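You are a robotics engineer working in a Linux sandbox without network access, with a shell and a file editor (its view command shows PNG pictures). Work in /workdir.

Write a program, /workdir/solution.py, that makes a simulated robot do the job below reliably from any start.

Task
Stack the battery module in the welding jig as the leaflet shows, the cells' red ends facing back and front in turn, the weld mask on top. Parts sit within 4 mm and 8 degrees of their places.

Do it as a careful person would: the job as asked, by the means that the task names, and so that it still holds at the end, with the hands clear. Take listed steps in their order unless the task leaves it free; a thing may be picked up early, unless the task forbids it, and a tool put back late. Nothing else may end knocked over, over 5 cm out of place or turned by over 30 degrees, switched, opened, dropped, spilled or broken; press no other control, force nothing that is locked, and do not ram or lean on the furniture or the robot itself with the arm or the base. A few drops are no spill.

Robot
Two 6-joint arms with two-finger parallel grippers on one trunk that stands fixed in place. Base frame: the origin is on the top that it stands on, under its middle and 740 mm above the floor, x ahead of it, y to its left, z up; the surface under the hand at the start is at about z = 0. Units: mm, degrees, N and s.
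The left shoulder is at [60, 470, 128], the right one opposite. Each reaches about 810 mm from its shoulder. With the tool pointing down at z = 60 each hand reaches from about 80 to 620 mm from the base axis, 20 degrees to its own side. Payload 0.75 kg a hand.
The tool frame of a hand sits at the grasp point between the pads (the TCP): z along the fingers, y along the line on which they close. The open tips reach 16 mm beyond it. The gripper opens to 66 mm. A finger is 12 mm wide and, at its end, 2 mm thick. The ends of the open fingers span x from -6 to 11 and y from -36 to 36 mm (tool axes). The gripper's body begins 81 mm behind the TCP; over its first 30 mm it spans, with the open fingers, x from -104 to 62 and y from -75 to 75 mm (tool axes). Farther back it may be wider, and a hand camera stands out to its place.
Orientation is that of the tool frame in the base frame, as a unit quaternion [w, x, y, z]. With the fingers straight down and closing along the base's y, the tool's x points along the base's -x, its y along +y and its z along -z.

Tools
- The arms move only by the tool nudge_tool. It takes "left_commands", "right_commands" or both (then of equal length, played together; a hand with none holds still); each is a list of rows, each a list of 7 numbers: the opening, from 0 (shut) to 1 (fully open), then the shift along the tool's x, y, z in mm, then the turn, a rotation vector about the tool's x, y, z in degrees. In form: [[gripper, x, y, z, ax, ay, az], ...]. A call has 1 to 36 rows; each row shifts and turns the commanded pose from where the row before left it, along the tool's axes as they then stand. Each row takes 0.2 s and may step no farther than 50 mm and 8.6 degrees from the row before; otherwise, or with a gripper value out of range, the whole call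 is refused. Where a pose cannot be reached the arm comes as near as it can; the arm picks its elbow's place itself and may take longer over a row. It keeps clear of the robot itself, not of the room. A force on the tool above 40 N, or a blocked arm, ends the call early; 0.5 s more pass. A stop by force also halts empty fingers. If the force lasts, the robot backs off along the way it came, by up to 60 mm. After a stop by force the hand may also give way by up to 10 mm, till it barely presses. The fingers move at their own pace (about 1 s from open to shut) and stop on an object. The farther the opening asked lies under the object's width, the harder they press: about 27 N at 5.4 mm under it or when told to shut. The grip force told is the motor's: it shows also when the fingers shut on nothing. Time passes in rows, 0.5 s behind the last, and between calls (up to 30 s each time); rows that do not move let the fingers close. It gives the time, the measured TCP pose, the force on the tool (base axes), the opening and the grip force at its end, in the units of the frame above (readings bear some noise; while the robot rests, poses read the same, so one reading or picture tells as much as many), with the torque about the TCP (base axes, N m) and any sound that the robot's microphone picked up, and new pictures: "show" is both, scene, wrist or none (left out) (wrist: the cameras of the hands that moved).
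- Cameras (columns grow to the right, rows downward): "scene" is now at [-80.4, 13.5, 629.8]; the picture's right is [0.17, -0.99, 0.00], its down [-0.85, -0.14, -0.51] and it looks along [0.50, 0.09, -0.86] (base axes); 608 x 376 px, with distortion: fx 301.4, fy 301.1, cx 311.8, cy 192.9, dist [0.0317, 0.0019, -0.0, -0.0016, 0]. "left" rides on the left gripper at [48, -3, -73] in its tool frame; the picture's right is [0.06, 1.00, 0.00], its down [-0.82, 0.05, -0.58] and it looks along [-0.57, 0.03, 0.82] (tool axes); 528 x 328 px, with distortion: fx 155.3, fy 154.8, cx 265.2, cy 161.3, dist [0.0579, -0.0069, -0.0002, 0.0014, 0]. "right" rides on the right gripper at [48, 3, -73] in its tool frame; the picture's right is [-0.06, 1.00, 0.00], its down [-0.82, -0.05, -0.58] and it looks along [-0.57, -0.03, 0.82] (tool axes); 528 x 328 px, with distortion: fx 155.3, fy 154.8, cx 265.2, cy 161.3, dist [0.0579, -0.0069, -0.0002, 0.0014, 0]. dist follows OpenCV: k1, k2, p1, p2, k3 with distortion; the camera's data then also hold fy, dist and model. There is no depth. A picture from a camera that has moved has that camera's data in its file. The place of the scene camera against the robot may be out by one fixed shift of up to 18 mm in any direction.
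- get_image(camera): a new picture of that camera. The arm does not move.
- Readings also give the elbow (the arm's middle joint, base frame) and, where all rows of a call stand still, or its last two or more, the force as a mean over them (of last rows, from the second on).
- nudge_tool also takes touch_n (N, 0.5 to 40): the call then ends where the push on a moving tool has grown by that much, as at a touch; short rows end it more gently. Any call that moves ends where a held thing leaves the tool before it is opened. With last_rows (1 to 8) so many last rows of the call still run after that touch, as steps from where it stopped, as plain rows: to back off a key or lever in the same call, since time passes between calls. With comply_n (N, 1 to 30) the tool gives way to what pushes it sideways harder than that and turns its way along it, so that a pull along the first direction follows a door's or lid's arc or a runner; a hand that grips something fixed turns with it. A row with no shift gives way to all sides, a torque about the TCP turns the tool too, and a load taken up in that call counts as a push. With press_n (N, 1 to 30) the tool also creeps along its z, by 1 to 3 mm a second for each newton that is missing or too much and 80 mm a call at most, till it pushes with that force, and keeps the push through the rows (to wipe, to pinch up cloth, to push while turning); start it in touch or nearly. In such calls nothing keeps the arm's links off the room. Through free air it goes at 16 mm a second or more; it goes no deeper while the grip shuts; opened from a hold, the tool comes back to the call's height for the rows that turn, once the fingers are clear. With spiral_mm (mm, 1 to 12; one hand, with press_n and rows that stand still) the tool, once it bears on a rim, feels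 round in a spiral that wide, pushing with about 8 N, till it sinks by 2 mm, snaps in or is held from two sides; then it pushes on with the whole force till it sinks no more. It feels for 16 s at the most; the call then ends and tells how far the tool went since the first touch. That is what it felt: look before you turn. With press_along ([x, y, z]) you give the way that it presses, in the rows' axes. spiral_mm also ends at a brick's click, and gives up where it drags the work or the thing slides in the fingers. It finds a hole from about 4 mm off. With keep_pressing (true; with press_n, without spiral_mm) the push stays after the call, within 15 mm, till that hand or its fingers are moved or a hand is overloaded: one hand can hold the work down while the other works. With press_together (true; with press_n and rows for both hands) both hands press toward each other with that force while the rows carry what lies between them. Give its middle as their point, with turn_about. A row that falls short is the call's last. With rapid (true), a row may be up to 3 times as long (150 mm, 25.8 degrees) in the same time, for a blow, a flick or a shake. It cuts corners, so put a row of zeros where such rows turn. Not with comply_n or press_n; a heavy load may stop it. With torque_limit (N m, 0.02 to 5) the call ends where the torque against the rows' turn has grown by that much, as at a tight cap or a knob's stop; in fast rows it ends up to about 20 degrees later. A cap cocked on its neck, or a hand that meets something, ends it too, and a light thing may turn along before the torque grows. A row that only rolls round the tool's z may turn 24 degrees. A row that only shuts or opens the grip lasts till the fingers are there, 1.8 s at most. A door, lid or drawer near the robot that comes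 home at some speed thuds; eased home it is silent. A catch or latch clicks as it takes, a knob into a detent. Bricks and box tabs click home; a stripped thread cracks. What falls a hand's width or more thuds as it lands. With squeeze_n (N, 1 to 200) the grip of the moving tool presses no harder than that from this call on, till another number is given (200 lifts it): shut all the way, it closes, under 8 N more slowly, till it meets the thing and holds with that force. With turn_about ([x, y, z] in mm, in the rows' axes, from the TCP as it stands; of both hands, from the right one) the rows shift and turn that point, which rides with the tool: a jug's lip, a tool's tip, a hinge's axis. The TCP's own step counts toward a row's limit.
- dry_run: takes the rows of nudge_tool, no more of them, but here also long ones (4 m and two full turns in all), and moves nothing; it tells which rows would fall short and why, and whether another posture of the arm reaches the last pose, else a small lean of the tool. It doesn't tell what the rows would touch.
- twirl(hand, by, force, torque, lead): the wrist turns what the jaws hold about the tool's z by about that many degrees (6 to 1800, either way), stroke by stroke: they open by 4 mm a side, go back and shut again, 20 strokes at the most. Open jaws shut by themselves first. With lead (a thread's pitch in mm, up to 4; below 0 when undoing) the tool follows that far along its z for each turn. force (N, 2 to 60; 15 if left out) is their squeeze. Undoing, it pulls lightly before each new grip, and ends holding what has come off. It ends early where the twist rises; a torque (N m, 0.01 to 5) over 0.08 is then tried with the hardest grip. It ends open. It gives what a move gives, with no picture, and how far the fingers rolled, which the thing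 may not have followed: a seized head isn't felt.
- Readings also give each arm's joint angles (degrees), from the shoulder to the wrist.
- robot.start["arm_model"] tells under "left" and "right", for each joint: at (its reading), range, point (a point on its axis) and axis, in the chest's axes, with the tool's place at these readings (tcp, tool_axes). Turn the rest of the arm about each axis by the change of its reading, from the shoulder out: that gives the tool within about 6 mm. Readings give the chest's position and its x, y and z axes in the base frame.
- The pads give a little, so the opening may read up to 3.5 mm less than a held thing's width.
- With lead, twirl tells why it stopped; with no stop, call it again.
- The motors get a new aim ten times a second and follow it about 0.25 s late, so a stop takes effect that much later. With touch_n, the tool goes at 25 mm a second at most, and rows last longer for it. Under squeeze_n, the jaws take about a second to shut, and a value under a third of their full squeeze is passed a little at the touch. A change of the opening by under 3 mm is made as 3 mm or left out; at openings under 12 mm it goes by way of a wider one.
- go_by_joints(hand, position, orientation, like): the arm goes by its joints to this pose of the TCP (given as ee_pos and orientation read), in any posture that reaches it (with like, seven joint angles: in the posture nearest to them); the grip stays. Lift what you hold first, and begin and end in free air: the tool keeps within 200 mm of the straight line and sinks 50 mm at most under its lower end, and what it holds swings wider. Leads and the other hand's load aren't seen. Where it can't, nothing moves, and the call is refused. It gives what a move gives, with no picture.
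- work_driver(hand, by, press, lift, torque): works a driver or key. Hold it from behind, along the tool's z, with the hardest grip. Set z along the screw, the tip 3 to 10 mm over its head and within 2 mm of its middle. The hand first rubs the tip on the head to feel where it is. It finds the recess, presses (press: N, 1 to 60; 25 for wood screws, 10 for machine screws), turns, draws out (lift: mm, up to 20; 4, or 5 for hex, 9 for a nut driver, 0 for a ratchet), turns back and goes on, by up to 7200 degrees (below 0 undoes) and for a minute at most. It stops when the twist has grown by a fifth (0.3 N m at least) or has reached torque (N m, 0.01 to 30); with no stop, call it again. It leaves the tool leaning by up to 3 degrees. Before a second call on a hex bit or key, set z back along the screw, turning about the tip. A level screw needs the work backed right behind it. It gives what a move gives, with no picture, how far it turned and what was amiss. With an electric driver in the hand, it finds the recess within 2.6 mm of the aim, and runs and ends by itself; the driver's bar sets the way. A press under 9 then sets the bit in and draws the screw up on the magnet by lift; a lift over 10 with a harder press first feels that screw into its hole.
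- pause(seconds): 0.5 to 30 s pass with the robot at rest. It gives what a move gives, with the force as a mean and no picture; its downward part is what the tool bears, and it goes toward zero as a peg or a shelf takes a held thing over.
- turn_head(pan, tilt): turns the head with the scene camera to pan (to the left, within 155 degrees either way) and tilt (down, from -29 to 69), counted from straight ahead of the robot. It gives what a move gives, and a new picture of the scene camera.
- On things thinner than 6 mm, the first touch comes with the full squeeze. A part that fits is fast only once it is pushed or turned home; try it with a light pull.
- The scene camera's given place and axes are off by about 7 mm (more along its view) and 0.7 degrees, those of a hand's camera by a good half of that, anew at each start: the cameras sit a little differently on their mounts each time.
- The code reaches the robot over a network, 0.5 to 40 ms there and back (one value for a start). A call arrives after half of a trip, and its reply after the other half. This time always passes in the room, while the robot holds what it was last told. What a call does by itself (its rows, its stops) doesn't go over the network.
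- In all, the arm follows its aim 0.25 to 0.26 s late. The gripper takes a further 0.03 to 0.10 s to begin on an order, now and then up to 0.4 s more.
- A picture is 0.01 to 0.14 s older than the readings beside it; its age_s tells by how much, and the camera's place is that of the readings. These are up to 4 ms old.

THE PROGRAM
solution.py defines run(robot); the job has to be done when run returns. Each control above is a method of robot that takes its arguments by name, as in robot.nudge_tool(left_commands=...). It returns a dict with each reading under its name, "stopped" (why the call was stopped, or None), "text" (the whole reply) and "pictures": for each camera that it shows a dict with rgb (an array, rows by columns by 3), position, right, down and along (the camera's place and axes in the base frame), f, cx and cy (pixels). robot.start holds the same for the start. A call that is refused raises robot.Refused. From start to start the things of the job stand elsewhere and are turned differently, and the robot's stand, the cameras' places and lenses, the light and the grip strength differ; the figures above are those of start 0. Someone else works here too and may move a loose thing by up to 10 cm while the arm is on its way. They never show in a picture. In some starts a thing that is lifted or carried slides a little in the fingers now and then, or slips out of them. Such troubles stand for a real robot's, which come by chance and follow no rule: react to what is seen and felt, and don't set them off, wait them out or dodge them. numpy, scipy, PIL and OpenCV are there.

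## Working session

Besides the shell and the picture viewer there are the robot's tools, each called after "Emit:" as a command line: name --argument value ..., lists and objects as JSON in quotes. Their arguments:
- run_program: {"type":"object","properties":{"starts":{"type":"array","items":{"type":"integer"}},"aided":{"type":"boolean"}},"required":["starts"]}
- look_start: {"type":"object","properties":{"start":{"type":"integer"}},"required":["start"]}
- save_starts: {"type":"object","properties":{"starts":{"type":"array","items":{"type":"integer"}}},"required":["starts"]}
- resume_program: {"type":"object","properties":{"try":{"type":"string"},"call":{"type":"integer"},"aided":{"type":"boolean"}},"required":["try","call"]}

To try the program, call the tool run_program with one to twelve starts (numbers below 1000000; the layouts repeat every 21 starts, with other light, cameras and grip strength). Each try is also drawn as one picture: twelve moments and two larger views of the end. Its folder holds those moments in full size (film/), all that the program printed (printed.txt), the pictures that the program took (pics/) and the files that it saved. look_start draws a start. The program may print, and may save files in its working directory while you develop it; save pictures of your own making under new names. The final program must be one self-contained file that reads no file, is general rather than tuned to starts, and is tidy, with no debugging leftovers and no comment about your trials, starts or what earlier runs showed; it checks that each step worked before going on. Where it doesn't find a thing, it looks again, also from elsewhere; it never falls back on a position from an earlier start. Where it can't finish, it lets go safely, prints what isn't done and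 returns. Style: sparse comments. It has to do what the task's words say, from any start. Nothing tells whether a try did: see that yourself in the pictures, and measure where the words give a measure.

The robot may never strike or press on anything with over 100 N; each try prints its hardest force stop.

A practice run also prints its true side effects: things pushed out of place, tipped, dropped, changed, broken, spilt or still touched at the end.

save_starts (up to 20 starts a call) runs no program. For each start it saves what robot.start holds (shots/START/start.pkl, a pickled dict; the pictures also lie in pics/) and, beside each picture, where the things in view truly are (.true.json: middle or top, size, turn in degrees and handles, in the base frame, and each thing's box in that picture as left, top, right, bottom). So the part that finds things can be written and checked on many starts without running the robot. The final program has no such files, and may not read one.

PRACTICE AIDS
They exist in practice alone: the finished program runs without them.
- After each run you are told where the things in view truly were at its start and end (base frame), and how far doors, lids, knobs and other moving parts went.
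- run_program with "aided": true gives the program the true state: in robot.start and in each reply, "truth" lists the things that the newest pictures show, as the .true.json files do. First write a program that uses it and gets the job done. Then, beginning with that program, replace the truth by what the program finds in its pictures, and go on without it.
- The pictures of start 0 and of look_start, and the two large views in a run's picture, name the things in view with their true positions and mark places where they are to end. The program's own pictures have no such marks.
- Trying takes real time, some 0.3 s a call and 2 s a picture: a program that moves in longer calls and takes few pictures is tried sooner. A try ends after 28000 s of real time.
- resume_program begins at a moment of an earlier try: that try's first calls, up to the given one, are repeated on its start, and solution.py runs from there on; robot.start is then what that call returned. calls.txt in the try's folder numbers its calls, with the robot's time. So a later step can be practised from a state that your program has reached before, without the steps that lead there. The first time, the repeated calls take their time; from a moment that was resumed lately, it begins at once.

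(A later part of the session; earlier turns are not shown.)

```bash
cd /workdir; cat src/d_models.py
```

```text
# ---------------------------------------------------------------- the things of the job
# Each is modelled as it lies in the jig: x to the back, y to the left, z up from its underside.

PITCH, PIN_Y, STUD_X = 32.3, 113.05, 18.0
FLOOR, WALL_TOP, POST_TOP, PIN_TOP = 12.0, 70.6, 120.0, 160.0
TABLE_HALF, TABLE_DEPTH = 605.0, 825.0
BAYS = PITCH * np.arange(2.5, -3, -1)
SLOTS = PITCH * np.arange(2, -3, -1)
PINS, STUDS = [(0, -PIN_Y), (0, PIN_Y)], list(itertools.product((-STUD_X, STUD_X), BAYS))
TRAY_SPOTS = [(x, y) for x in (-52, 52) for y in (-62, 0, 62)]
RACK_SPOTS = [(0, y) for y in (-72, -36, 0, 36, 72)]
DOWN = np.diag([-1.0, 1, -1])
TIPS = np.array([5, 0, 16.0])
PADS = pose(TIPS - [0, 0, 4])


class Grip:
    """A way to hold a shape: the tool's pose T in its frame, and the fingers' openings.

    A skew grip, for tight spots, comes in rolled and turned, at the pose `approach`, and lets the closing fingers turn the part.
    A rescue grip is for a part that has fallen over."""

    def __init__(self, T, cost, thick, gap, release, roll=0, yaw=0, rescue=False):
        tips = pose(apply(T, TIPS))
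        self.T, self.approach = T, tips @ pose(R=rot([0, 0, yaw]) @ T[:3, :3] @ rot([roll, 0, 0])) @ pose(-TIPS)
        self.skew, self.rescue, self.lean = np.hypot(roll, yaw), rescue, tilt_of(T @ pose(R=DOWN))
        self.cost, self.rise = cost + abs(roll) / 3 + abs(yaw) / 6, 12 if self.skew else 30
        self.least, self.most, self.gap, self.release = max(thick - 4.5, .6), thick + 2 + self.skew / 4, gap, release

    def way_in(self, T):
        """For a part at pose T: the tool's pose, and the direction it comes from in the base and in the part's frame."""
        if not self.rescue:
            return flat(T) @ self.approach, UP, UP
        tool = T @ self.approach
        up = unit(UP - tool[2, 1] * tool[:3, 1])
        return tool, up, up @ T[:3, :3]


def grips(closing, tips, leans, spots=(0,), cost=0, **details):
    return [Grip(pose([0, spot, tips + 5 * abs(np.sin(lean * RAD))], rot([0, 0, closing + flip]) @ rot([0, -lean, 0]) @ DOWN) @ pose(-TIPS),
                 cost + abs(lean) / 8 + abs(spot) / 20, **details) for lean in leans for flip in (0, 180) for spot in spots]


def rescue_grips(closing, spots, beyond, cost=0, **details):
    """Grips from all round a closing axis (0 for x, 1 for y, 2 for z), with the fingertips so far beyond a spot."""
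    y = np.eye(3)[closing]
    z = np.roll(y, 1)
    ways = []
    for angle, flip, spot, reach in itertools.product(range(0, 360, 15), (0, 180), spots, beyond):
        T = pose(spot, rot(angle * y) @ np.c_[np.cross(y, z), y, z] @ rot([0, 0, flip])) @ pose(reach * UP - TIPS)
        lean = tilt_of(T @ pose(R=DOWN))
        ways.append(Grip(T, cost + min(lean / 30, 3) ** 2 - (reach - max(beyond)) / 3, rescue=True, **details))
    return ways


def link_grips():
    along, across = dict(thick=10, gap=24, release=16), dict(thick=14.8, gap=26, release=20, cost=4)
    ways = grips(0, 5, range(-30, 31, 10), **along) + grips(90, 7, range(-30, 31, 10), **across)
    for roll, yaw in itertools.product(range(-21, 22, 7), range(-30, 31, 10)):
        if roll or yaw:
            skew = dict(leans=range(-35, 56, 5), roll=roll, yaw=yaw)
            ways += grips(0, 5 + abs(roll) / 6, **along, **skew) + grips(90, 7 + abs(roll) / 22, **across, **skew)
    ways += rescue_grips(1, [(0, 0, 9), (0, 0, 11)], (0, 2), **along) + rescue_grips(0, [(0, 0, 7.5)], (0, 2), **across)
    ways += rescue_grips(2, [(0, 0, 7.5)], (0, 2), **across) + rescue_grips(1, [(0, 0, 1)], (1, 4, 7), 2, thick=48, gap=60, release=56)
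    return sorted(ways, key=lambda grip: grip.cost)


LINK_GRIPS = link_grips()


def jig_shape():
    s = Shape()
    inner, slot, groove, post = 28.9, 2.25, 33.8, 96.3
    s.block(-54.4, 54.4, -150, 150, 0, FLOOR, step=5, bevel=.8)
    for e in (-1, 1):
        s.block(-40, 40, e * post, e * 125.5, FLOOR, POST_TOP, step=4, bevel=.8)
        s.rod(0, e * PIN_Y, POST_TOP + 3, PIN_TOP - 7, 3.95, DARK)
        s.solid(-2.8, 2.8, e * PIN_Y - 2.8, e * PIN_Y + 2.8, POST_TOP, PIN_TOP)
        s.line((e * 40, -post, WALL_TOP), (e * 40, post, WALL_TOP), (e, 0, 1), step=4)
        s.solid(e * groove, e * 40, -post, post, FLOOR, WALL_TOP)
        s.line((-inner, e * post, FLOOR), (inner, e * post, FLOOR), (0, e, 0), BRIGHT, step=4)
        for y0, y1 in zip([*(SLOTS + slot), -post], [post, *(SLOTS - slot)]):
            s.solid(e * inner, e * 40, y0, y1, FLOOR, WALL_TOP)
            s.line((e * inner, y0, WALL_TOP), (e * inner, y1, WALL_TOP), (-e, 0, 1))
        for y in SLOTS:
            for o in (-1, 1):
                a = (e * inner, y + o * slot, WALL_TOP)
                s.line(a, (e * groove, *a[1:]), (0, -o, 0), BRIGHT, trim=1.2)
                s.line(a, (*a[:2], FLOOR + 8), (0, -o, 0), BRIGHT, step=5)
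            s.line((e * groove, y - slot, WALL_TOP), (e * groove, y + slot, WALL_TOP), (-e, 0, 0), BRIGHT)
    return s.done()


def plate_shape():
    s = Shape(2.5)
    s.solid(-33, 33, -1.5, 1.5, 0, 102)
    for e in (-1, 1):
        for o in (-1, 1):
            s.line((e * 33, o * 1.5, 0), (e * 33, o * 1.5, 102), (e, o, 0), bevel=.5)
            s.line((-33, o * 1.5, 51 + 51 * e), (33, o * 1.5, 51 + 51 * e), (0, o, e), bevel=.5)
            s.line((e * 33, -.3, 51 + 51 * o), (e * 33, .3, 51 + 51 * o), (e, 0, o), WARM if o < 0 else ANY, weight=6)
    s.paint(lambda x, y, z: ('yellow', True))
    openings = dict(leans=(0, 10, 20, -10), thick=3, gap=20, release=13)
    ways = grips(0, 69, **openings) + grips(0, 80, cost=3, **openings)
    ways += rescue_grips(1, [(0, 0, 96)], (6, 14, 24), thick=3, gap=14, release=13)
    return s.done(period=180, need=.36, grips=ways)


def cell_shape():
    s = Shape()
    s.block(-28, 28, -13.8, 13.8, 0, 108.6, foot=True, bevel=2, trim=3)
    s.rect(10, 26.1, -11.75, 11.75, 108.8, RED)
    for x in (-STUD_X, STUD_X):
        s.ring(x, 0, 113.2, 6.6, BRIGHT, n=18)
        s.solid(x - 2.2, x + 2.2, -2.2, 2.2, 108, 120)
    s.ring(0, 0, 109, 4.1, BRIGHT, n=10)
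    s.paint(lambda x, y, z: ('blue', True) if z < 80 or abs(y) > 13 else ('red', True) if x > 10 else ('blue', False))
    openings = dict(leans=(0, 10, 18), spots=(-1.5, 1.5), thick=56, gap=66, release=66)
    ways = [g for tips, cost in ((77, 0), (83, 2), (90, 4)) for g in grips(90, tips, cost=cost, **openings)]
    wide, narrow = dict(thick=56, gap=66, release=66), dict(thick=27.6, gap=42, release=38)
    for z, cost in ((65, 0), (85, 0), (45, 0), (25, 4), (98, 4)):
        ways += rescue_grips(0, [(0, 0, z)], (3, 9), cost, **wide) + rescue_grips(1, [(0, 0, z)], (-12, 3, 12), cost, **narrow)
    return s.done(grips=ways, lies=[(90, 0, 0), (0, 90, 0)])


def carrier_shape():
    s = Shape()
    s.solid(-30, 30, -124.6, 124.6, 0, 3)
    s.rect(-30, 30, -124.6, 124.6, 3, WARM, step=5)
    s.block(-5.1, 5.1, -102, 102, 3, 12.8, step=6)
    for e in (-1, 1):
        s.ring(0, e * PIN_Y, 3, 4.2, WARM, True, 10)
        s.ring(-STUD_X, e * PIN_Y, 4, 6.7, WARM, True, 12)
        s.block(8.5, 28.1, e * 103.7, e * 122.5, 3, 7.6, DARK if e > 0 else RED)
        s.mark((14, 22), (e * 109, e * 117), 7, 'dark' if e > 0 else 'red', .15)
        for y in BAYS:
            s.ring(e * STUD_X, y, 3, 8.25, WARM, True)
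    for k, y in enumerate(SLOTS):
        e = 1 if k % 2 else -1
        s.block(e * 5.1, e * 29.3, y - 1.1, y + 1.1, 3, 9.2)
    s.underside()
    s.rect(-30, 30, -124.6, 124.6, 0, WARM, -1, step=5)
    for x, y in PINS + STUDS:
        s.ring(x, y, 0, 8.25 if x else 4.2, WARM, True)
    s.mark((-22, 0, 22), (-97, *SLOTS, 97), 4, 'orange', .7)
    s.mark((-39, 39), np.linspace(-110, 110, 6), 3, 'orange', -.5)
    s.mark((-15, 15), (-134, 134), 3, 'orange', -.3)
    s.paint(lambda x, y, z: ('orange', True))
    openings = dict(thick=10.2, gap=24, release=16.5)
    ways = grips(90, 5.5, (0, 10, 20, 28, -10, -20), (-14, 14), **openings)
    return s.done(grips=ways + rescue_grips(0, [(0, y, 7.5) for y in (-14, 14)], [0], **openings), repeats=SLOTS)


def mask_shape():
    s = Shape()
    s.solid(-29.2, 29.2, -124.6, 124.6, 16.4, 20.4)
    s.rect(-29.2, 29.2, -124.6, 124.6, 20.4, WARM, step=5)
    s.block(-6.7, 6.7, -29.5, 29.5, 20.4, 43.5, DARK, bevel=2)
    for x, y in PINS:
        s.ring(x, y, 20.4, 3.9, WARM, True, 10)
    for x, y in STUDS:
        s.ring(x, y, 20.4, 4.05, WARM, True, 10)
        s.solid(x - 5, x + 5, y - 5, y + 5, 0, 16.4)
    s.underside()
    s.rect(-29.2, 29.2, -124.6, 124.6, 16.4, WARM, -1, step=5)
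    for x, y in PINS:
        s.ring(x, y, 16.4, 3.9, WARM, True, 10)
    for x, y in STUDS:
        s.ring(x, y, 0, 3.8, WARM, True, 10, .4)
    s.mark((-22, 0, 22), (-117, -97, -65, 65, 97, 117), 20.4, 'yellow', .8)
    s.mark([0], (-20, 0, 20), 40, 'dark', .2)
    s.mark((-39, 39), np.linspace(-110, 110, 6), 20.4, 'yellow', -.5)
    s.mark((-15, 15), (-134, 134), 20.4, 'yellow', -.3)
    s.paint(lambda x, y, z: ('yellow', abs(x) > 7 or abs(y) > 30 or z < 20))
    openings = dict(thick=13.4, gap=36, release=26)
    ways = grips(90, 26, (0, 10, 20, 28, -10, -20), (0, -12, 12), **openings)
    return s.done(period=180, need=.38, grips=ways + rescue_grips(0, [(0, 0, 30)], [2], **openings), repeats=SLOTS)


def link_shape(knob=None):
    s = Shape(1.5)
    s.solid(-7.4, 7.4, -24, 24, 0, 2)
    s.rect(-7.4, 7.4, -24, 24, 1.8, trim=1)
    s.rect(-6.8, 6.8, -23.4, 23.4, 0, trim=1)
    s.block(-7.4, 7.4, -5, 5, 2, 15, {'dark': DARK, 'red': RED, None: ANY}[knob], trim=1, bevel=.5)
    for e in (-1, 1):
        s.ring(0, e * PITCH / 2, 1.8, 4.25, hole=True)
        s.ring(0, e * PITCH / 2, .2, 4.25, hole=True)
    if knob:
        s.mark((-5, 5), (-21, -11, 11, 21), 2, 'orange', .7)
        s.mark((-3, 3), [0], 12, knob, .5)
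        s.mark((-22, 22), (-16, 16), 2, 'orange', -.8)
        s.mark([0], (-36, 36), 2, 'orange', -.4)
    else:
        s.mark((-4, 4), (-19, -10, 10, 19), 2, 'busy', .7)
        s.mark((-4, 4), [0], 10, 'busy', .3)
        s.mark((-26, 26), (-20, 0, 20), 2, 'busy', -.5)
        s.mark((-6, 6), (-50, -38, 38, 50), 2, 'busy', -.7)
        s.mark([0], (-10, 0, 10), 4, 'orange', -1)
    return s.done(period=180, need=.3, grips=LINK_GRIPS, lies=[(0, 90, 0), (0, 180, 0), (145.6, 0, 0)])


def tray_shape():
    s = Shape(5)
    s.block(-92, 92, -92, 92, 0, 20, DARK, foot=True, bevel=1)
    s.mark((-85, 0, 85), (-85, 85), 18, 'dark', .3)
    s.mark((-102, 102), (-70, 0, 70), 10, 'dark', -.2)
    s.mark((-70, 0, 70), (-102, 102), 10, 'dark', -.2)
    for x, y in TRAY_SPOTS:
        s.mark((x - 18, x + 18), [y], 45, 'blue', .08)
        s.mark((x + 13, x + 23), (y - 9, y + 9), 113, 'red', .1)
    return s.done(holds=('cell', TRAY_SPOTS, 5))


def rack_shape():
    s = Shape(4)
    s.block(-40, 40, -92, 92, 0, 30, DARK, foot=True, bevel=.5)
    s.mark((-36, 36), (-86, -54, -18, 18, 54, 86), 12, 'dark', .3)
    s.mark((-50, 50), (-70, 0, 70), 5, 'dark', -.2)
    s.mark((-25, 25), (-102, 102), 5, 'dark', -.2)
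    for x, y in RACK_SPOTS:
        s.mark((-28, 0, 28), [y], 103, 'yellow', .1)
        s.mark((-28, 28), [y], 40, 'yellow', .06)
        s.mark((-42, 42), [y], 112, 'yellow', -.05)
    return s.done(period=180, holds=('plate', RACK_SPOTS, 6))


def leaflet_shape():
    s = Shape(10)
    s.line((0, -211.5, 5), (0, 211.5, 5), (-1, 0, 0), BRIGHT)
    s.line((151.5, -211.5, 266), (151.5, 211.5, 266), (0, 0, 1), BRIGHT)
    for e in (-1, 1):
        s.line((0, e * 211.5, 5), (151.5, e * 211.5, 266), (0, e, 0), BRIGHT)
    for z in range(0, 280, 20):
        s.solid(.577 * z - 4, 220, -220, 220, z, z + 20)
    return s.done(hollow=True)


def table_shape():
    """The table from the middle of its back edge, with the wall behind it and limits to both sides."""
    s = Shape(12)
    s.solid(-15, 200, -900, 900, 0, 900)
    for e in (-1, 1):
        s.line((0, e * 260, 0), (0, e * 590, 0), (1, 0, 0), BRIGHT)
        s.line((0, e * TABLE_HALF, 0), (-380, e * TABLE_HALF, 0), (0, e, 0), BRIGHT)
        s.solid(-900, 0, e * (TABLE_HALF + 130), e * 900, 0, 900)
    return s.done(hollow=True)


def stand_shape():
    s = Shape()
    drums = [(0, 0, 49, 38), (0, 0, 32, 100)] + [(60, y, r, z) for y in (-470, 470) for r, z in ((110, 12), (66, 80), (50, 160))]
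    for x, y, r, z in drums:
        for a, b in ((r, .42 * r), (.42 * r, r), (.76 * r, .76 * r)):
            s.solid(x - a, x + a, y - b, y + b, 0, z)
    for z in range(100, 500, 80):
        s.solid(-.2 * z - 10, 36 - .2 * z, -18, 18, z, z + 80)
    for y in (-470, 470):
        s.solid(-150, 60, y - 55, y + 55, 0, 80)
    return s.done()


def foot_gap(X):
    """How far points are sideways from the foot of the nearer arm. It overhangs the table, so flat parts may lie under it."""
    return np.hypot(X[:, 0] - 60, np.abs(X[:, 1]) - 470) - 118


SHAPES = {'jig': jig_shape(), 'plate': plate_shape(), 'cell': cell_shape(), 'carrier': carrier_shape(), 'mask': mask_shape(),
          'link': link_shape(), 'black link': link_shape('dark'), 'red link': link_shape('red'),
          'tray': tray_shape(), 'rack': rack_shape(), 'leaflet': leaflet_shape(), 'table': table_shape(), 'stand': stand_shape()}
```

```bash
cd /workdir; cat src/i_job.py | head -290
```

```text
# ---------------------------------------------------------------- the job

class Place:
    """Where a part is to be put: its pose in the base, and the rims it passes on the way down.

    A rim is its height over the seat and the edges of the part's underside that may be tipped in first."""

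    def __init__(self, base, T, rims=()):
        self.base, self.T, self.rims = base, T, rims
        self.height = rims[0][0] if rims else 0


class Setting:
    """Putting down the part that an arm holds."""

    def __init__(self, job, arm, place, turn):
        self.job, self.world, self.arm, self.thing, self.place = job, job.world, arm, arm.held, place
        self.turn = pose(R=place.T[:3, :3]) @ pose(yaw=turn)

    def seat(self):
        return self.job.seat(self.place) @ pose(R=self.place.T[:3, :3].T)

    def tool(self, height=0, motion=np.eye(4)):
        return self.seat() @ raised(motion, height) @ self.turn @ inv(self.world.belief[self.thing])

    def point(self, edge=(0, 0, 0)):
        return apply(self.world.belief[self.thing] @ inv(self.turn), edge)

    def height(self):
        return (inv(self.seat()) @ self.world.where(self.thing))[2, 3]

    def highest(self):
        """How far the highest corner of the underside is over its seat."""
        foot = self.thing.shape.foot
        return (apply(inv(self.seat()) @ self.world.where(self.thing), foot) - apply(self.turn, foot))[:, 2].max()

    def look(self):
        views = [self.arm.look()]
        if self.place.base:
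            self.world.see(views[0], self.place.base, .35)
        # The hand's own camera sees a plate edge-on.
        if self.thing.kind == 'plate' and self.place.base is self.job.jig and self.height() > 40:
            views[:0] = self.job.side_views(self.arm, apply(self.seat(), [0, 0, 135]))
        self.job.check_held(self.arm, views, exact=bool(self.place.base))

    def come_over(self):
        """Brings the part level over its place; again, if it has swung in the fingers on the way."""
        for _ in range(3):
            heights = self.place.height + np.arange(42 if self.thing.kind == 'plate' else 22 + self.thing.shape.foot.max() // 8, 8, -4)
            height = next((h for h in heights if self.arm.joints_for(self.tool(h + 4)) is not None), heights[-1])
            self.job.go(self.arm, self.tool(height))
            self.look()
            if tilt_of(self.world.where(self.thing) @ inv(self.seat() @ self.turn)) < 7:
                return

    def hover(self, height):
        self.arm.move(self.tool(height), 8)
        self.arm.touching = False
        self.look()

    def peck(self, rim, shift):
        """Hovers just over the rim and dips."""
        for _ in range(2):
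            ready = self.arm.settle(self.tool(rim + 2.5, pose(shift)), self.point(), across=.55, turn=.7, tries=6)
            if ready:
                break
        note('  peck', ready, self.arm.miss(self.tool(rim + 2.5), self.point()))  #dev
        self.arm.plunge(self.height() - rim + 6, self.point())

    def tip_in(self, rim, edge):
        """Dips one edge in, slides it against its wall, and rights the part on the way down."""
        edge = np.array(edge, float)
        way = edge / norm(edge)

        def tool(tilt, offset, depth):
            R = rot(np.cross([0, 0, 1], way) * tilt * np.degrees(2 / norm(edge)))
            return self.tool(rim - depth, pose(edge + offset * way, R) @ pose(-edge))

        path = [tool(*step) for step in ((1, -3, -3), (1, -3, 2), (1, 2.5, 2.2), (.6, 2.5, 5), (0, 2, 10), (0, 0, 14))]
        if any(self.arm.joints_for(T, self.arm.q) is None for T in path):
            return self.peck(rim, (0, 0, 0))
        self.arm.move(path[0], 6)
        self.arm.settle(path[0], self.point(edge), across=1.5, height=2, turn=1.5, tries=3)
        self.arm.settle(path[1], self.point(edge), across=1.5, height=.8, turn=1.5, tries=3)
        note('  tipped', self.arm.miss(path[1], self.point(edge)))  #dev
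        self.arm.travel(self.arm.line(path[1], path[2]), 3)
        self.arm.touching = True
        note('  slid', self.arm.miss(path[1], self.point(edge)))  #dev
        self.arm.travel([q for a, b in zip(path[2:], path[3:]) for q in self.arm.line(a, b)], 4)

    def enter(self, rim, edges):
        shifts = [(0, 0, 0)] * 3 + [(0, .7, 0), (0, -.7, 0), (.7, 0, 0), (-.7, 0, 0), (0, 1.3, 0), (0, -1.3, 0), (0, 0, 0)]
        for attempt, shift in enumerate(shifts):
            self.hover(rim + 6)
            if edges and attempt % 3 < 2:
                self.tip_in(rim, edges[attempt % len(edges)])
            else:
                self.peck(rim, shift)
            if self.height() < rim - 2:
                self.look()
            note('entry', rim, attempt, self.height() - rim, self.highest() - rim, self.arm.miss(self.tool(self.height()), self.point()))  #dev
            if self.highest() < rim - 1.5:
                return
        raise Trouble(f'the {self.thing.kind} does not go in')

    def sink(self):
        """Goes down to the seat by stages, and gives up where the part catches."""
        for _ in range(6):
            if self.height() > 12:
                goal = max(self.height() - 18, 4)
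                self.arm.move(self.tool(goal), 6)
                miss = self.arm.miss(self.tool(goal), self.point())
                note('  sink', goal, miss)  #dev
                if miss[2] < -11 or norm(miss[:2]) > 7:
                    return False
        for attempt, shift in enumerate(((0, 0, 0), (0, 0, 0), (0, 2, 0), (0, -2, 0), (2, 0, 0), (-2, 0, 0))):
            if attempt:
                self.arm.move(self.tool(self.height() + 2), 4)
            self.arm.move(self.tool(-3 - min(attempt, 2), pose(shift)), 4)
            self.arm.touching = True
            self.look()
            note('seat', self.height(), self.highest(), self.arm.miss(self.tool(), self.point()))  #dev
            if self.highest() < (min(2.4 + .4 * attempt, 3.6) if self.place.base else 4.5 + attempt):
                return True
        return False

    def lower(self):
        for _ in range(3):
            for rim, edges in self.place.rims:
                self.enter(rim, edges)
            if self.sink():
                return self.arm.relax()
        raise Trouble(f'the {self.thing.kind} does not go down')


class Job(Rig):

    # ---- planning

    def seat(self, place):
        return self.belief[place.base] @ place.T if place.base else place.T

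    def access(self, arm, tool, rise, width, room, up=UP):
        """The cost of coming straight down to a pose of the tool."""
        if abs(tool[:3, 1] @ up) > .4 or tool[2, 2] > .1:
            return np.inf
        balls, q, cost, cramped = hand_balls(width), None, 0.0, False
        for T in (raised(tool, height, up) for height in (0, rise / 2, rise)):
            gap = room.clearance(T, balls)
            q = arm.joints_for(T, q) if gap >= 1.5 else None
            if q is None or q[2] < 20:
                return np.inf
            margin = np.minimum(q - arm.chain.low, arm.chain.high - q).min()
            cost = max(cost, max(0, 42 - q[2]) ** 2 / 60 + max(0, 8 - margin) / 2 + max(0, 5 - gap))
            cramped = cramped or self.cramped(arm, q)
        return cost + (self.squeeze(arm, tool, rise, width) if cramped else 0)

    @staticmethod
    def depth(thing, hold, up=UP):
        """How far the fingertips reach down a thing, with the tool at the pose `hold` in its frame."""
        return ((thing.shape.corners - apply(hold, TIPS)) @ up).max()

    def takes(self, thing, start, skew=False):
        """Ways to take a thing at the pose `start`: cost, arm and grip."""
        fallen, ways = not upright(start), []
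        room = Room(self.world, [thing], [(thing.shape, start)] if fallen else [])
        for grip, arm in itertools.product((g for g in thing.shape.grips if (bool(g.skew), g.rescue) == (skew, fallen)), self.arms):
            if skew and sum(way[0] < grip.cost + 8 for way in ways) > 4:
                break
            tool, up, own_up = grip.way_in(start)
            if up[2] > .6:
                cost = grip.cost + fallen * (tilt_of(tool @ pose(R=DOWN)) / 30) ** 2 + 4 * thing.tried.count((arm, grip))
                cost += self.access(arm, tool, self.depth(thing, grip.T, own_up) + grip.rise, grip.gap, room, up)
                ways += [(cost + norm(start[:2, 3] - arm.shoulder[:2]) / 100, arm, grip)] * int(cost < np.inf)
        return sorted(ways, key=lambda way: way[0])

    def plan(self, thing, takes, place):
        """The best of these ways to carry a thing to a place: cost, thing, arm, grip, and the turn of one that has no front."""
        room, best = Room(self.world, [thing]), (np.inf,)
        for cost, arm, grip in takes:
            if cost > best[0] or grip.rescue and place.base and (thing.kind != 'plate' or grip.lean > 20):
                continue
            for turn in range(0, 360, thing.shape.period):
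                tool = self.seat(place) @ pose(yaw=turn) @ grip.T
                total = cost + self.access(arm, tool, place.height + 18, grip.release, room)
                if total < best[0]:
                    best = total, thing, arm, grip, turn
        return best

    def stops(self, thing, anywhere=False):
        """Places where one hand may leave a thing for the other, the best first."""
        world = self.world
        if thing.kind == 'plate':
            taken = [self.belief[t][1, 3] for t in world.known() if t.base is self.jig and t is not thing]
            free = sorted((y for y in SLOTS if all(abs(y - other) > 10 for other in taken)), key=lambda y: abs(y + self.belief[self.jig][1, 3]))
            yield from (Place(self.jig, pose([0, y, FLOOR]), [(WALL_TOP - FLOOR, ())]) for y in free)
            if not anywhere:
                return
        room, balls = Room(world, [thing]), shape_balls(thing.shape)
        spots = [(x, y) for x in range(60, 441, 20) for y in range(-160, 161, 20)]
        spots.sort(key=lambda p: np.hypot(p[0] - 60, abs(p[1]) + 470))
        fallen = thing.holder.grip.rescue if thing.holder else not upright(world.where(thing))
        rests = thing.shape.rests[:3 if fallen else 1]
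        for rest, (margin, stride) in itertools.product(rests, ((40, 1), (20, 3))):
            poses = (pose([x, y, 0], yaw=yaw) @ rest for x, y in spots[::stride] for yaw in range(0, thing.shape.period if upright(rest) else 360, 45))
            yield from itertools.islice((Place(None, T) for T in poses if room.clearance(T, balls, floor=False) >= margin), 80)

    def leads_on(self, thing, stop, place):
        """Whether a thing left at a stop can go on well: to its place, or if it lies there, towards standing up."""
        start = self.seat(stop)
        ways = self.takes(thing, start)
        return self.plan(thing, ways, place)[0] < 13 if upright(start) else any(grip.lean < tilt_of(start) - 35 for _, _, grip in ways)

    def pushes(self, thing):
        """Ways to push a thing with a fingertip to where a hand can take it: arm, opening, the tool's first pose, and its shift."""
        T, room, crowd = self.world.where(thing), Room(self.world, [thing]), Room(self.world)
        body, hands = shape_balls(thing.shape, T), {opening: hand_balls(opening) for opening in (12, OPEN)}
        middle, top = body[:, :3].mean(0) * [1, 1, 0], body[:, 2].max()

        def tools(heading, distance):
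            turn = pose(middle, yaw=heading)
            along, beside, z = apply(inv(turn), body[:, :3]).T
            slants = [(roll, -lean, 0) for lean in (0, 20, 40) for roll in (0, 22, -22)]
            fingers = itertools.product((.4, .6, .8), slants, range(0, 360, 45), ((12, 0), (OPEN, 1), (OPEN, -1)), (4, 8))
            for share, slant, yaw, (opening, side), back in fingers:
                rear = along[(z > share * top) & (abs(beside) < 10)].min(initial=0)
                tool = turn @ pose([rear - back, 0, share * top], rot([0, 0, yaw]) @ rot(slant) @ DOWN)
                tool, shift = tool @ pose(-TIPS - [0, side * opening / 2, 0]), (distance + back) * turn[:3, 0]
                stages = [(crowd, tool), (room, pose(shift) @ tool), (room, pose(shift / 2) @ tool)]
                if all(r.clearance(at, hands[opening]) > 2 for r, at in stages):
                    yield from ((arm, opening, tool, shift) for arm in self.arms
                                if all(self.access(arm, at, top + 15, opening, r) < 14 for r, at in stages[:2]))

        for distance, heading in itertools.product((30, 60, 100, 150, 210), range(0, 360, 15)):
            path = [pose(s * rot([0, 0, heading])[:, 0]) for s in np.linspace(0, distance, 6)]
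            gaps = [room.clearance(shift, body, floor=False) for shift in path]
            if min(gaps) > min(gaps[0], 5) - 1 and gaps[-1] > 12 and self.takes(thing, thing.shape.toppled(path[-1] @ T)):
                yield from tools(heading, distance)

    # ---- handling

    def sight(self, arm, thing, doubt, wide=None, need=None):
        """A hand's picture that shows a thing where it is expected."""
        world, view = self.world, arm.look()
        if not thing.base or world.see(view, thing.base, .28) or thing.base is self.jig:
            if world.see_either(view, thing, spread(doubt), spread(wide)) if wide else world.see(view, thing, need, spread(doubt)):
                return view
        raise Missing(thing)

    def check_held(self, arm, views, exact=True):
        """Makes sure that the fingers still have their thing, and sees how it sits in them."""
        if arm.width < arm.grip.least:
            raise Trouble(f'the {arm.held.kind} slipped out')
        if not self.world.see_held(views, arm.held) and exact and arm.held.kind not in LINKS:
            raise Trouble(f'the {arm.held.kind} sits askew in the fingers')

    def pick(self, arm, thing, grip):
        note('carry', thing.kind, arm.hand, untwist(self.world.where(thing)), 'lean', grip.lean, grip.most, grip.skew, grip.rescue)  #dev
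        world = self.world
        _, up, own_up = grip.way_in(world.where(thing))
        depth = self.depth(thing, grip.T, own_up)
        loose = np.array([1, 1, 1, .5, .5, .5] if grip.rescue else [1, 1, .2, .05, .05, 1])

        def tool(height=0):
            return raised(grip.way_in(world.where(thing))[0], height, up)

        thing.tried.append((arm, grip))
        arm.opening = grip.gap
        self.go(arm, tool(depth + grip.rise))
        self.sight(arm, thing, 1.5 * loose, None if thing.base or grip.rescue else [6, 6, .3, .1, .1, 7])
        arm.move(tool(depth + 8))
        view = self.sight(arm, thing, .3 * loose, need=thing.shape.need - .12)
        if not grip.rescue and world.mistaken(view, thing):
            raise Trouble(f'the {thing.kind} lies otherwise than it seemed')
        arm.settle(tool(depth + 5), across=1.2, height=2.5, turn=1.2)
        arm.move(tool(1), 8)
        # Fingertips that are a little low catch in the carrier's holes.
        for height in (0, 2) if thing.kind == 'carrier' else (0,):
            if height:
                arm.set_opening(grip.gap)
            arm.settle(tool(height), across=.9, height=.9, turn=.8)
            note('grip miss', arm.miss(tool(), TIPS))  #dev
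            thing.handled = True
            arm.set_opening(0)
            note('width', arm.width)  #dev
            if arm.width < grip.most:
                break
        if not grip.least < arm.width < grip.most:
```

```bash
cd /workdir; cat src/i_job.py | tail -n +291
```

```text
            raise Trouble(f'the fingers did not get the {thing.kind}')
        rims = [(thing.base.shape.top - thing.base.shape.holds[2], ())] if thing.base and thing.base.shape.holds else ()
        home = thing.place or Place(thing.base, self.belief[thing] if grip.rescue else flat(self.belief[thing]), rims)
        miss = untwist(inv(PADS) @ inv(arm.tool()) @ world.where(thing) @ grip.approach @ PADS) * [1, 0, 1, 0, 1, 0]
        held = PADS @ twist(miss) @ inv(PADS) @ inv(grip.T)
        self.belief.set(thing, held, spread([1, .2, .8, .5 + grip.skew / 5, 1.5, .6 + grip.skew / 3], inv(held) @ PADS))
        thing.holder, thing.base, arm.held, arm.grip = arm, None, thing, grip
        thing.haunts = [home]
        if not home.base and foot_gap(apply(home.T, shape_balls(thing.shape)[:, :3])).min() < 5:
            self.draw_out(arm)
            home.T = flat(world.where(thing) @ inv(home.T), 0) @ home.T
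        arm.rise(min(35, depth + grip.rise))
        self.check_held(arm, [arm.look()])
        left = self.depth(thing, inv(self.belief[thing]), own_up)
        note('depth', depth, left)  #dev
        if left < .5 * depth:
            raise Trouble(f'the {thing.kind} hangs too low in the fingers')

    def draw_out(self, arm):
        """Draws a part out from under the foot of an arm, just clear of the table."""
        room, load = Room(self.world, [self.world.stand]), shape_balls(arm.held.shape, self.belief[arm.held])
        X = apply(arm.tool(), load[:, :3])
        start, ways = raised(arm.tool(), np.clip(24 - X[foot_gap(X) < max(foot_gap(X).min(), 0) + 5, 2].max(), 0, 10)), []
        for heading, distance, yaw in itertools.product(range(0, 360, 20), range(10, 101, 10), (0, -12, 12)):
            shift = distance * rot([0, 0, heading])[:, 0]
            path = [pose(start[:3, 3] + s * shift, rot([0, 0, s * yaw]) @ start[:3, :3]) for s in (.25, .5, .75, 1)]
            gaps = [foot_gap(apply(T, load[:, :3])).min() for T in (start, *path)]
            if gaps[-1] > 12 and min(gaps) > gaps[0] - 1:
                toll = sum(max(0, 12 - room.clearance(T, load, floor=False)) ** 2 for T in path)
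                ways.append((distance + 2 * abs(yaw) + toll, path[-1]))
        for _, goal in sorted(ways, key=lambda way: way[0]):
            if self.access(arm, goal, 35, arm.width, Room(self.world)) < 14:
                note('  draw', _, goal[:3, 3] - arm.tool()[:3, 3], yaw_of(goal @ inv(start)))  #dev
                arm.move(start, 4)
                return arm.travel(arm.line(start, goal), 6)

    def shove(self, thing):
        """Pushes a thing that no hand can take out into the open, and leaves it to be looked for afresh."""
        for arm, opening, tool, shift in itertools.islice(self.pushes(thing), 1):
            note('shove', thing.kind, arm.hand, opening, untwist(tool), shift)  #dev
            beside, rise = inv(self.world.where(thing)) @ tool, shape_balls(thing.shape, self.world.where(thing))[:, 2].max() + 15
            arm.opening, thing.handled = opening, True
            self.go(arm, raised(tool, rise))
            self.world.see(arm.look(), thing, doubt=spread([1.5, 1.5, 1.5, .7, .7, .7]))
            tool = pose((self.world.where(thing) @ beside)[:3, 3], tool[:3, :3])
            arm.settle(raised(tool, rise - 8), across=1.2, height=2.5, turn=1.5)
            for goal in (tool, pose(shift) @ tool, pose(shift - 5 * unit(shift)) @ tool):
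                arm.move(goal, 5)
            self.back_off(arm)
        thing.lost, thing.haunts = True, []

    def put(self, arm, place, turn=0):
        thing, setting = arm.held, Setting(self, arm, place, turn)
        note('put', thing.kind, bool(place.base), untwist(place.T))  #dev
        thing.haunts = [place, *thing.haunts[-1:]]
        setting.come_over()
        setting.lower()
        arm.set_opening(arm.grip.release)
        thing.holder, arm.held, thing.place = None, None, place
        sigmas = [.8, .8, 1.2, .7, .7, 1] if place.base else [2, 2, .5, .2, .2, 2 + arm.grip.skew / 3]
        self.world.locate(thing, place.T @ pose(yaw=turn), sigmas, place.base)
        arm.rise(self.depth(thing, arm.grip.T, self.belief[thing][2, :3]) + 20)
        # What has been righted, or seems not to sit, is looked at afresh.
        thing.lost = arm.grip.rescue and not place.base
        if not thing.lost:
            self.sight(arm, thing, [0] * 6, [2, 2, 4, 3, 3, 3])
            thing.lost = place.base is self.jig and not self.sits(thing, place)
        note('placed', thing.kind, untwist(inv(place.T @ pose(yaw=turn)) @ self.belief[thing]))  #dev

    def sits(self, thing, place):
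        miss = untwist(inv(self.seat(place)) @ self.world.where(thing))
        return norm(miss[:3]) < 3 and np.hypot(norm(miss[3:5]), wrap(miss[5], thing.shape.period)) < 5

    def bring(self, things, place):
        """Carries one of the things to the place, or, where no hand can do so well, to a stop on the way."""
        world = self.world
        takes = {t: self.takes(t, world.where(t)) for t in things}
        direct = min((self.plan(t, takes[t], place) for t in things), key=lambda plan: plan[0])
        for thing in sorted(things, key=lambda t: takes[t][0][0] if takes[t] else np.inf) if direct[0] > 14 else ():
            ways = takes[thing]
            if not ways or ways[0][0] > 13:
                ways = sorted(ways + self.takes(thing, world.where(thing), skew=True), key=lambda way: way[0])
            ways = [way for way in ways if way[0] < ways[0][0] + 10][:40]
            for stop in self.stops(thing) if ways else ():
                first = self.plan(thing, ways, stop)
                if first[0] < min(direct[0], ways[0][0] + 10) and self.leads_on(thing, stop, place):
                    _, _, arm, grip, _ = first
                    self.pick(arm, thing, grip)
                    self.set_down(arm, [stop], lambda other: self.leads_on(thing, other, place))
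                    return thing.tried.clear()
        if direct[0] == np.inf:
            for thing in (t for t in things if not t.base):
                self.shove(thing)
            raise Trouble(f'no hand can bring the {things[0].kind} to its place')
        _, thing, arm, grip, turn = direct
        self.pick(arm, thing, grip)
        self.put(arm, place, turn)

    def set_down(self, arm, places, suits=lambda place: True, anywhere=False):
        """Puts what an arm holds in one of these places, or at another stop."""
        thing, room, tries = arm.held, Room(self.world), 0
        for place, turn in itertools.product([*places, *self.stops(thing, anywhere)], range(0, 360, thing.shape.period)):
            if tries > (2 if place.base else 5):
                continue
            if self.access(arm, Setting(self, arm, place, turn).tool(), place.height + 22, arm.grip.release, room) < 14 and suits(place):
                try:
                    return self.put(arm, place, turn)
                except Trouble:
                    tries += 1
                    self.back_off(arm)
                    if not arm.held:
                        raise
        raise Trouble(f'the {thing.kind} cannot be put down')

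    def unload(self, arm, anywhere=False):
        """Puts what an arm holds back where it was, or elsewhere."""
        try:
            if arm.held:
                self.set_down(arm, [] if arm.grip.rescue else arm.held.haunts[-1:], anywhere=anywhere)
        except Trouble:
            if not arm.held or arm.held.kind == 'plate' and not anywhere:
                raise
            self.shed(arm)

    def shed(self, arm):
        """Lets go of a load that cannot be held level, after lowering it so that the table turns it back."""
        thing, room = arm.held, Room(self.world)
        swing = rotvec((self.belief[thing] @ arm.grip.T)[:3, :3])[1]
        height = 25 + thing.shape.foot.max() * abs(np.sin(swing * RAD))
        for stop in self.stops(thing, anywhere=True):
            tool = stop.T @ inv(swung(-swing) @ self.belief[thing])
            if not stop.base and self.access(arm, tool, height, arm.grip.release, room) < 14:
                note('shed', thing.kind, swing, untwist(stop.T))  #dev
                self.go(arm, raised(tool, height))
                with contextlib.suppress(Trouble):
                    arm.move(raised(tool, -2), 5)
                arm.relax()
                arm.set_opening(arm.grip.release)
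                self.lose(arm)
                return self.back_off(arm)
        raise Trouble(f'the {thing.kind} cannot be put down')

    def lose(self, arm):
        thing, T = arm.held, self.world.where(arm.held)
        thing.holder = arm.held = thing.place = None
        self.world.locate(thing, T, ROUGH)
        thing.lost = True

    def back_off(self, arm):
        """Lifts a hand straight up, till it and its load are clear."""
        arm.relax()
        if arm.held and arm.width < arm.grip.least:
            self.lose(arm)
        if not arm.held and arm.opening == 0:
            arm.set_opening(min(OPEN, arm.width + 10))
        balls = hand_balls(max(arm.width, arm.opening))
        if arm.held:
            balls = np.concatenate([balls, shape_balls(arm.held.shape, self.belief[arm.held])])
        for _ in range(8):
            if Room(self.world).clearance(arm.tool(), balls) > 12 or arm.rise(20) < 10:
                break

    def recover(self, trouble):
        for arm in self.arms:
            if not arm.parked:
                self.back_off(arm)
            self.unload(arm)
        if isinstance(trouble, Missing):
            thing, base = trouble.thing, trouble.thing.base
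            if base and base.shape.holds:
                view = self.close_view(self.world.where(base)[:3, 3], (240, 280, 320))
                if not (view and self.world.see(view, base, doubt=spread([3, 3, 0, 0, 0, 2]))):
                    thing = base
            if base and thing is not base:
                thing.haunts.insert(0, thing.place or Place(base, self.belief[thing]))
            thing.lost = True

    def refind(self, thing):
        """Looks for a lost thing in the places where it may have settled, then everywhere."""
        world, last = self.world, self.world.where(thing)[:3, 3]
        for place in (p for p in thing.haunts if (p.base or p is thing.place) and norm(self.seat(p)[:2, 3] - last[:2]) < 60):
            view = self.close_view(apply(self.seat(place), [0, 0, thing.shape.top]), (150, 180, 210, 250))
            if view:
                if place.base:
                    world.see(view, place.base, .35)
                world.locate(thing, place.T, [3, 3, 3, 2, 2, 3], place.base)
                thing.lost, thing.place = not world.see(view, thing, .46 if thing.kind == 'plate' else None), place
                if not thing.lost:
                    return
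        thing.haunts, thing.place = [], None
        self.search([thing], last if last.any() else None)

    def fill(self, kind, place):
        world, failures, pending = self.world, 0, None
        for _ in range(18):
            try:
                if pending:
                    self.recover(pending)
                    pending = None
                wanted = [t for t in world.things if t.kind == kind and not t.done]
                for thing in world.things:
                    if thing.lost and (thing.shape.holds and any(t.base is thing for t in wanted) or thing in wanted and thing.haunts):
                        self.refind(thing)
                if not any(t in world.known() for t in wanted):
                    self.refind(wanted[0])
                things = [t for t in wanted if t in world.known()]
                if not things:
                    failures += 2
                    raise Trouble(f'no {kind} was found')
                there = [t for t in things if t.place is place]
                if there and self.sits(there[0], place):
                    there[0].done = True
                    return
                self.bring(there or things, place)
            except Trouble as trouble:
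                note('TROUBLE', trouble)  #dev
                failures, pending = failures + 1, trouble
                if failures > 8:
                    raise
        raise Trouble(f'the {kind} does not sit right')

    def steps(self):
        def at(x, y, z, rims, yaw=0):
            return Place(self.jig, pose([x, y, z], yaw=yaw), rims)

        def cell(k):
            top = (108, [(0, np.sign(BAYS[k]) * 14, 0)]) if k in (0, 5) else (102, [(0, 14, 0), (0, -14, 0)])
            return at(0, BAYS[k], FLOOR, [top, (WALL_TOP - FLOOR, [(28, 0, 0), (-28, 0, 0)])], 180 * (k % 2))

        def link(x, y):
            return at(x, y, FLOOR + 113.2, [(6.8, ())])

        side = np.sign(self.belief[next(t for t in self.world.things if t.kind == 'rack')][1, 3])
        return [*(('plate', at(0, y, FLOOR, [(WALL_TOP - FLOOR, ())])) for y in SLOTS * -side),
                *(('cell', cell(k)) for k in (0, 2, 4, 1, 3, 5)),
                ('carrier', at(0, 0, FLOOR + 108.6, [(39.4, ())])),
                *(('link', link(STUD_X, y)) for y in SLOTS[::2]),
                *(('link', link(-STUD_X, y)) for y in SLOTS[1::2]),
                ('black link', link(-STUD_X, 3 * PITCH)), ('red link', link(-STUD_X, -3 * PITCH)),
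                ('mask', at(0, 0, FLOOR + 115.2, [(16.4, ())]))]

    def work(self):
        self.survey()
        self.todo = self.steps()
        self.finish()

    def finish(self):
        while self.todo:
            checkpoint(self)  #dev
            self.fill(*self.todo[0])
            self.todo.pop(0)

    def withdraw(self):
        """Leaves both hands empty and clear."""
        for arm in self.arms:
            for step in (self.back_off, lambda arm: self.unload(arm, anywhere=True), self.back_off, self.park):
                try:
                    if arm.held or not arm.parked:
                        step(arm)
                except Trouble as trouble:
                    print(f'While withdrawing, {trouble}.')


def run(robot):
    job = Job(robot)
    try:
        job.work()
    except Trouble as trouble:
        left = ', '.join(kind for kind, _ in job.todo) or 'all parts'
        print(f'Stopped because {trouble}. Not placed: {left}.')
    job.withdraw()
```

```bash
cd /workdir; cat src/h_rig.py
```

```text
# ---------------------------------------------------------------- moving about and finding things

class Rig:
    """The robot in its surroundings."""

    def __init__(self, robot):
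        self.robot = robot
        self.world = World(robot)
        self.belief, self.arms = self.world.belief, self.world.arms
        self.body, self.tested = Room(self.world), {}
        self.jig, self.todo = None, []

    def cramped(self, arm, q):
        return q[2] > 136 or self.body.clearance(arm.chain.fk(q), WIDE_HAND, floor=False) < 35

    def barred(self, arm, joints):
        """Which of these joint positions the robot would refuse as too near its own body."""
        return arm.refused(joints) if any(self.cramped(arm, q) for q in joints) else np.zeros(len(joints), bool)

    def squeeze(self, arm, tool, rise, width):
        """The cost of how near the robot's own body is on the way down to a pose of the tool."""
        key = (arm.hand, *np.round(tool[:3, 3] / 3), *np.round(tool[:3, :2].ravel() * 20), rise // 3, width)
        if key not in self.tested:
            self.clear_for(arm)
            # A dry run reckons with the fingers as they stand.
            if not arm.held and not width - 3 < arm.width < width + 12:
                self.park(arm)
                arm.set_opening(width)
            way = min((np.r_[body - tool[:2, 3], 0] for body in (0, arm.shoulder[:2])), key=norm)
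            joints = [arm.joints_for(pose(nearer * way / norm(way)) @ raised(tool, h)) for nearer in (2, 8) for h in (rise, rise / 2, 0)]
            joints = list(itertools.takewhile(lambda q: q is not None, joints))
            free = np.argmax([*arm.refused(joints), True]) if joints else 0
            self.tested[key] = 1 if free == 6 else 6 if free >= 3 else np.inf
        return self.tested[key]

    def clearance(self, arm):
        """The least gap round a hand and its load, as a function of the tool's pose."""
        room = Room(self.world)
        if not arm.held:
            balls = hand_balls(max(arm.width, arm.opening))
            return lambda T: room.clearance(T, balls)
        load = shape_balls(arm.held.shape, self.belief[arm.held])
        balls = np.concatenate([hand_balls(arm.width), load])
        return lambda T: min(room.clearance(T, balls), foot_gap(apply(T, load[:, :3])).min())

    def drive(self, arm, T):
        goal = arm.joints_for(T)
        if goal is None:
            raise Trouble('a pose is out of reach')

        def wary(joints):
            """Between its ends, a route should still be free with the elbow folded a little more."""
            away = np.minimum(*(np.abs(joints - end).max(1) for end in (arm.q, goal)))
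            return self.barred(arm, joints + np.outer(np.minimum(away / 5, 3), np.eye(6)[2]))

        way = route(arm, goal, self.clearance(arm), wary) or route(arm, goal, self.clearance(arm), lambda joints: self.barred(arm, joints))
        if not way:
            raise Trouble('there is no clear way')
        arm.travel(way)

    def park(self, arm):
        if not arm.parked:
            self.drive(arm, pose([330, arm.shoulder[1], 320], rot([0, -10, 0]) @ DOWN))
            arm.parked = True

    def clear_for(self, arm):
        for other in self.arms:
            if other is not arm:
                self.park(other)

    def go(self, arm, T):
        self.clear_for(arm)
        arm.parked = False
        self.drive(arm, T)

    def vantage(self, arm, point, heading, slant, distances, margin=35):
        """A pose in free air from which the hand's camera sees the point, or None."""
        clearance, turn = self.clearance(arm), rot([0, 0, heading])
        for distance in distances:
            for lean in (slant - 10, slant - 20, slant):
                T = pose(point + turn @ rot([0, -slant, 0]) @ [0, 0, distance], turn @ rot([0, -lean, 0]) @ DOWN)
                T = T @ pose(-MOUNT[arm.hand][:3, 3])
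                q = arm.joints_for(T)
                if q is not None and q[2] > 25 and clearance(T) > margin and not self.cramped(arm, q):
                    return T

    def side_views(self, arm, point):
        """The other hand's picture along the jig of what this hand holds, if it has room for one."""
        other = next(a for a in self.arms if a is not arm)
        if other.parked:
            headings = yaw_of(self.belief[self.jig]) - np.sign(other.shoulder[1]) * np.array([82, 70])
            poses = [T for T in (self.vantage(other, point, heading, 54, (320, 350)) for heading in headings) if T is not None]
            if not poses:
                return []
            other.parked, other.opening = False, OPEN
            self.drive(other, poses[0])
        view, balls = other.look(), hand_balls(arm.width)
        for part in (balls[balls[:, 3] == 0], balls[balls[:, 3] > 0]):
            cv2.fillConvexPoly(view.hidden, cv2.convexHull(np.round(view.pixels(apply(arm.tool(), part[:, :3]))).astype(np.int32)), 1)
        return [view] if self.world.see(view, self.jig, .3) else []

    def overview(self, pan=0.0, tilt=58.0):
        for arm in self.arms:
            with contextlib.suppress(Trouble):
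                self.park(arm)
        view = self.world.head.look(pan, tilt)
        if self.jig:
            self.world.see(view, self.jig, .25)
        return view

    def close_view(self, point, distances, unlike=()):
        """A hand's picture of a point on the table, from another side than the views `unlike`, or None."""
        around = apply(pose(point), [(x, y, 3) for x in (-20, 20) for y in (-20, 20)])
        ways = []
        for arm in (a for a in self.arms if not a.held):
            way = point[:2] - arm.shoulder[:2]
            for turn in (0, 45, -45, 90, -90, 140, -140):
                for slant in (0, -15, 15, 30, 45):
                    T = self.vantage(arm, point, np.degrees(np.arctan2(way[1], way[0])) + turn, slant, distances, 25)
                    if T is not None:
                        eye = apply(T, MOUNT[arm.hand][:3, 3])
                        hidden = sum(blocked(apply(inv(B), eye), apply(inv(B), around), t.shape.boxes).sum()
                                     for t in self.world.known() for B in [self.world.where(t)])
                        alike = sum(max(0, .8 - norm(unit(eye - point) - unit(view.T[:3, 3] - point))) for view in unlike)
                        ways.append((norm(eye - point) + 60 * hidden + 500 * alike + abs(turn) / 6 + abs(slant) / 2 + norm(way) / 20, arm, T))
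                if ways and min(w[0] for w in ways) < distances[0] + 45:
                    break
        for _, arm, T in sorted(ways, key=lambda w: w[0])[:3]:
            with contextlib.suppress(Trouble):
                self.go(arm, T)
                return arm.look()

    def landmark(self, kind, xs, ys, sigmas):
        """Finds a thing by its outline with the head, from any of these rough places; returns it and the picture."""
        for pan, tilt in ((0, 58), (10, 50), (-10, 66), (-10, 45)):
            view = self.overview(pan, tilt)
            guesses = [inv(view.T) @ pose([x, y, 0]) for x in xs for y in ys]
            fit = hunt(view, SHAPES[kind], guesses, spread([13, 13, 4, .5, .5, sigmas[5]]))
            note(kind, fit.score, fit.seen, untwist(view.T @ fit.T))  #dev
            if fit and fit.score > .33:
                thing = self.world.add(kind, flat(view.T @ fit.T, 0), sigmas)
                self.world.see(view, thing, .25)
                return thing, view
        raise Trouble(f'the {kind} was not found')

    def survey(self):
        world = self.world
        for arm in self.arms:
            world.see_fingers(arm.view(self.robot.start['pictures'][arm.hand]))
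        across = range(-120, 121, 60)
        self.jig, _ = self.landmark('jig', range(140, 321, 60), across, [15, 15, .3, .05, .05, 2.5])
        self.landmark('leaflet', range(380, 621, 60), across, [15, 15, 2, .3, .3, 3])
        table, view = self.landmark('table', range(560, 861, 60), across, [15, 15, 2, .2, .2, 1.5])
        x, y = self.belief[table][:2, 3]
        world.area = (x - TABLE_DEPTH + 20, x - 25, y - TABLE_HALF + 22, y + TABLE_HALF - 22)
        for kind in ('tray', 'rack', 'carrier', 'mask'):
            thing = world.add(kind)
            if thing.shape.holds:
                part, spots, z = thing.shape.holds
                for x, y in spots:
                    world.add(part, pose([x, y, z]), [1.2, 1.2, .5, .7, .7, 1.5], thing)
            score, T = sweep(view, thing.shape.marks, world.area, range(0, thing.shape.period, 4))[0]
            note('sweep', kind, score, untwist(T))  #dev
            if score > .25:
                world.locate(thing, T, ROUGH)
                thing.lost = not world.see(view, thing, .3)
        for kind in ('link',) * 4 + LINKS:
            world.add(kind)
        for arm in self.arms:
            self.calibrate(arm)
        with contextlib.suppress(Trouble):
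            self.search([t for t in world.things if t.lost and t.kind not in LINKS])
            self.search([t for t in world.things if t.lost], limit=3)

    def calibrate(self, arm):
        """Learns the errors of an arm's joints from views of the jig."""
        side, seen = np.sign(arm.shoulder[1]), 0
        for heading, slant in ((-80, 38), (-140, 28), (-60, 12), (0, 35), (60, 5)):
            point = apply(self.belief[self.jig], [0, side * 50, 50])
            T = self.vantage(arm, point, side * heading, slant, (250, 280, 310))
            with contextlib.suppress(Trouble):
                if T is not None:
                    self.go(arm, T)
                    seen += self.world.see(arm.look(), self.jig)
        note('offsets', arm.hand, seen, self.belief[arm.offset], untwist(self.belief[self.jig]))  #dev
        if not seen:
            raise Trouble(f'the {arm.hand} hand does not see the jig')

    def views(self, near):
        """Pictures to search in: of the place `near`, from the head, then from the hands all over the table."""
        if near is not None:
            yield self.close_view(np.r_[near[:2], 0], (240, 280))
        yield self.overview()
        jig = self.belief[self.jig][:2, 3]
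        behind = [self.world.where(t)[:2, 3] * (1 + 130 / norm(self.world.where(t)[:2, 3])) for t in self.world.known() if t.shape.holds]
        grid = [(self.world.area[1] - depth, y) for y in (-480, -240, 0, 240, 480) for depth in (190, 410, 630)]
        for point in [jig + [125, 70], jig + [125, -70], *behind, *grid]:
            if Room(self.world).clearance(pose([*point, 10]), np.zeros((1, 4)), floor=False) > 0:
                yield self.close_view(np.r_[point, 0], (230, 270, 320))
        for pan, tilt in ((0, 69), (15, 50), (-15, 50)):
            yield self.overview(pan, tilt)

    def search(self, things, near=None, limit=None):
        """Looks till these things are all known."""
        world, tried = self.world, []
        views = itertools.islice(self.views(near), limit)
        while any(t.lost for t in things):
            view = next(views, False)
            if view is False:
                return
            kinds = {t.kind: t for t in things if t.lost and view}
            leads = [(score, kind, T) for kind, t in kinds.items() for score, T in world.leads(view, t, count=7 if kind == 'link' else 2)]
            note('leads', *(f'{k} {s:.2f} {T[:2, 3]}' for s, k, T in leads if s > .1))  #dev
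            for score, kind, T in sorted(leads, key=lambda lead: -lead[0]):
                thing = next((t for t in things if t.lost and t.kind == kind), None)
                taken = [world.where(t)[:2, 3] for t in world.known() if t.kind in LINKS] + [p for k, p in tried if k == kind]
                if thing and score > .22 and all(norm(T[:2, 3] - p) > 25 for p in taken):
                    tried.append((kind, T[:2, 3]))
                    (self.examine if thing.shape.skin and (thing.handled or not thing.shape.marks) else self.inspect)(thing, T)

    def inspect(self, thing, T):
        """Follows up a lead to a flat thing with close views."""
        views = []
        for _ in range(1 + thing.handled):
            view = self.close_view(T[:3, 3], (150, 180, 210, 250) if thing.kind in LINKS else (220, 250, 280, 320), views)
            leads = [lead for score, lead in self.world.leads(view, thing, square(T[:3, 3], 40), 2) if score > .15] if view else ()
            if not leads or any(self.world.confirm(view, thing, lead) for lead in leads):
                return
            views.append(view)

    def examine(self, thing, T):
        """Follows up a lead to a part that may lie in any way, with views from three sides."""
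        shape, views = thing.shape, []
        for _ in range(3):
            view = self.close_view(apply(T, shape.middle), (220, 250, 280, 320), views)
            if view:
                views.append(view)
                area = square(apply(T, shape.middle), shape.foot.max() + 80)
                score, T = self.world.tumble(views, thing, area)
            if not views or score < .15:
                return
        self.world.pin_down(views, thing, [T, *(self.world.tumble(views[k:] + views[:k], thing, area)[1] for k in range(1, len(views)))])
```

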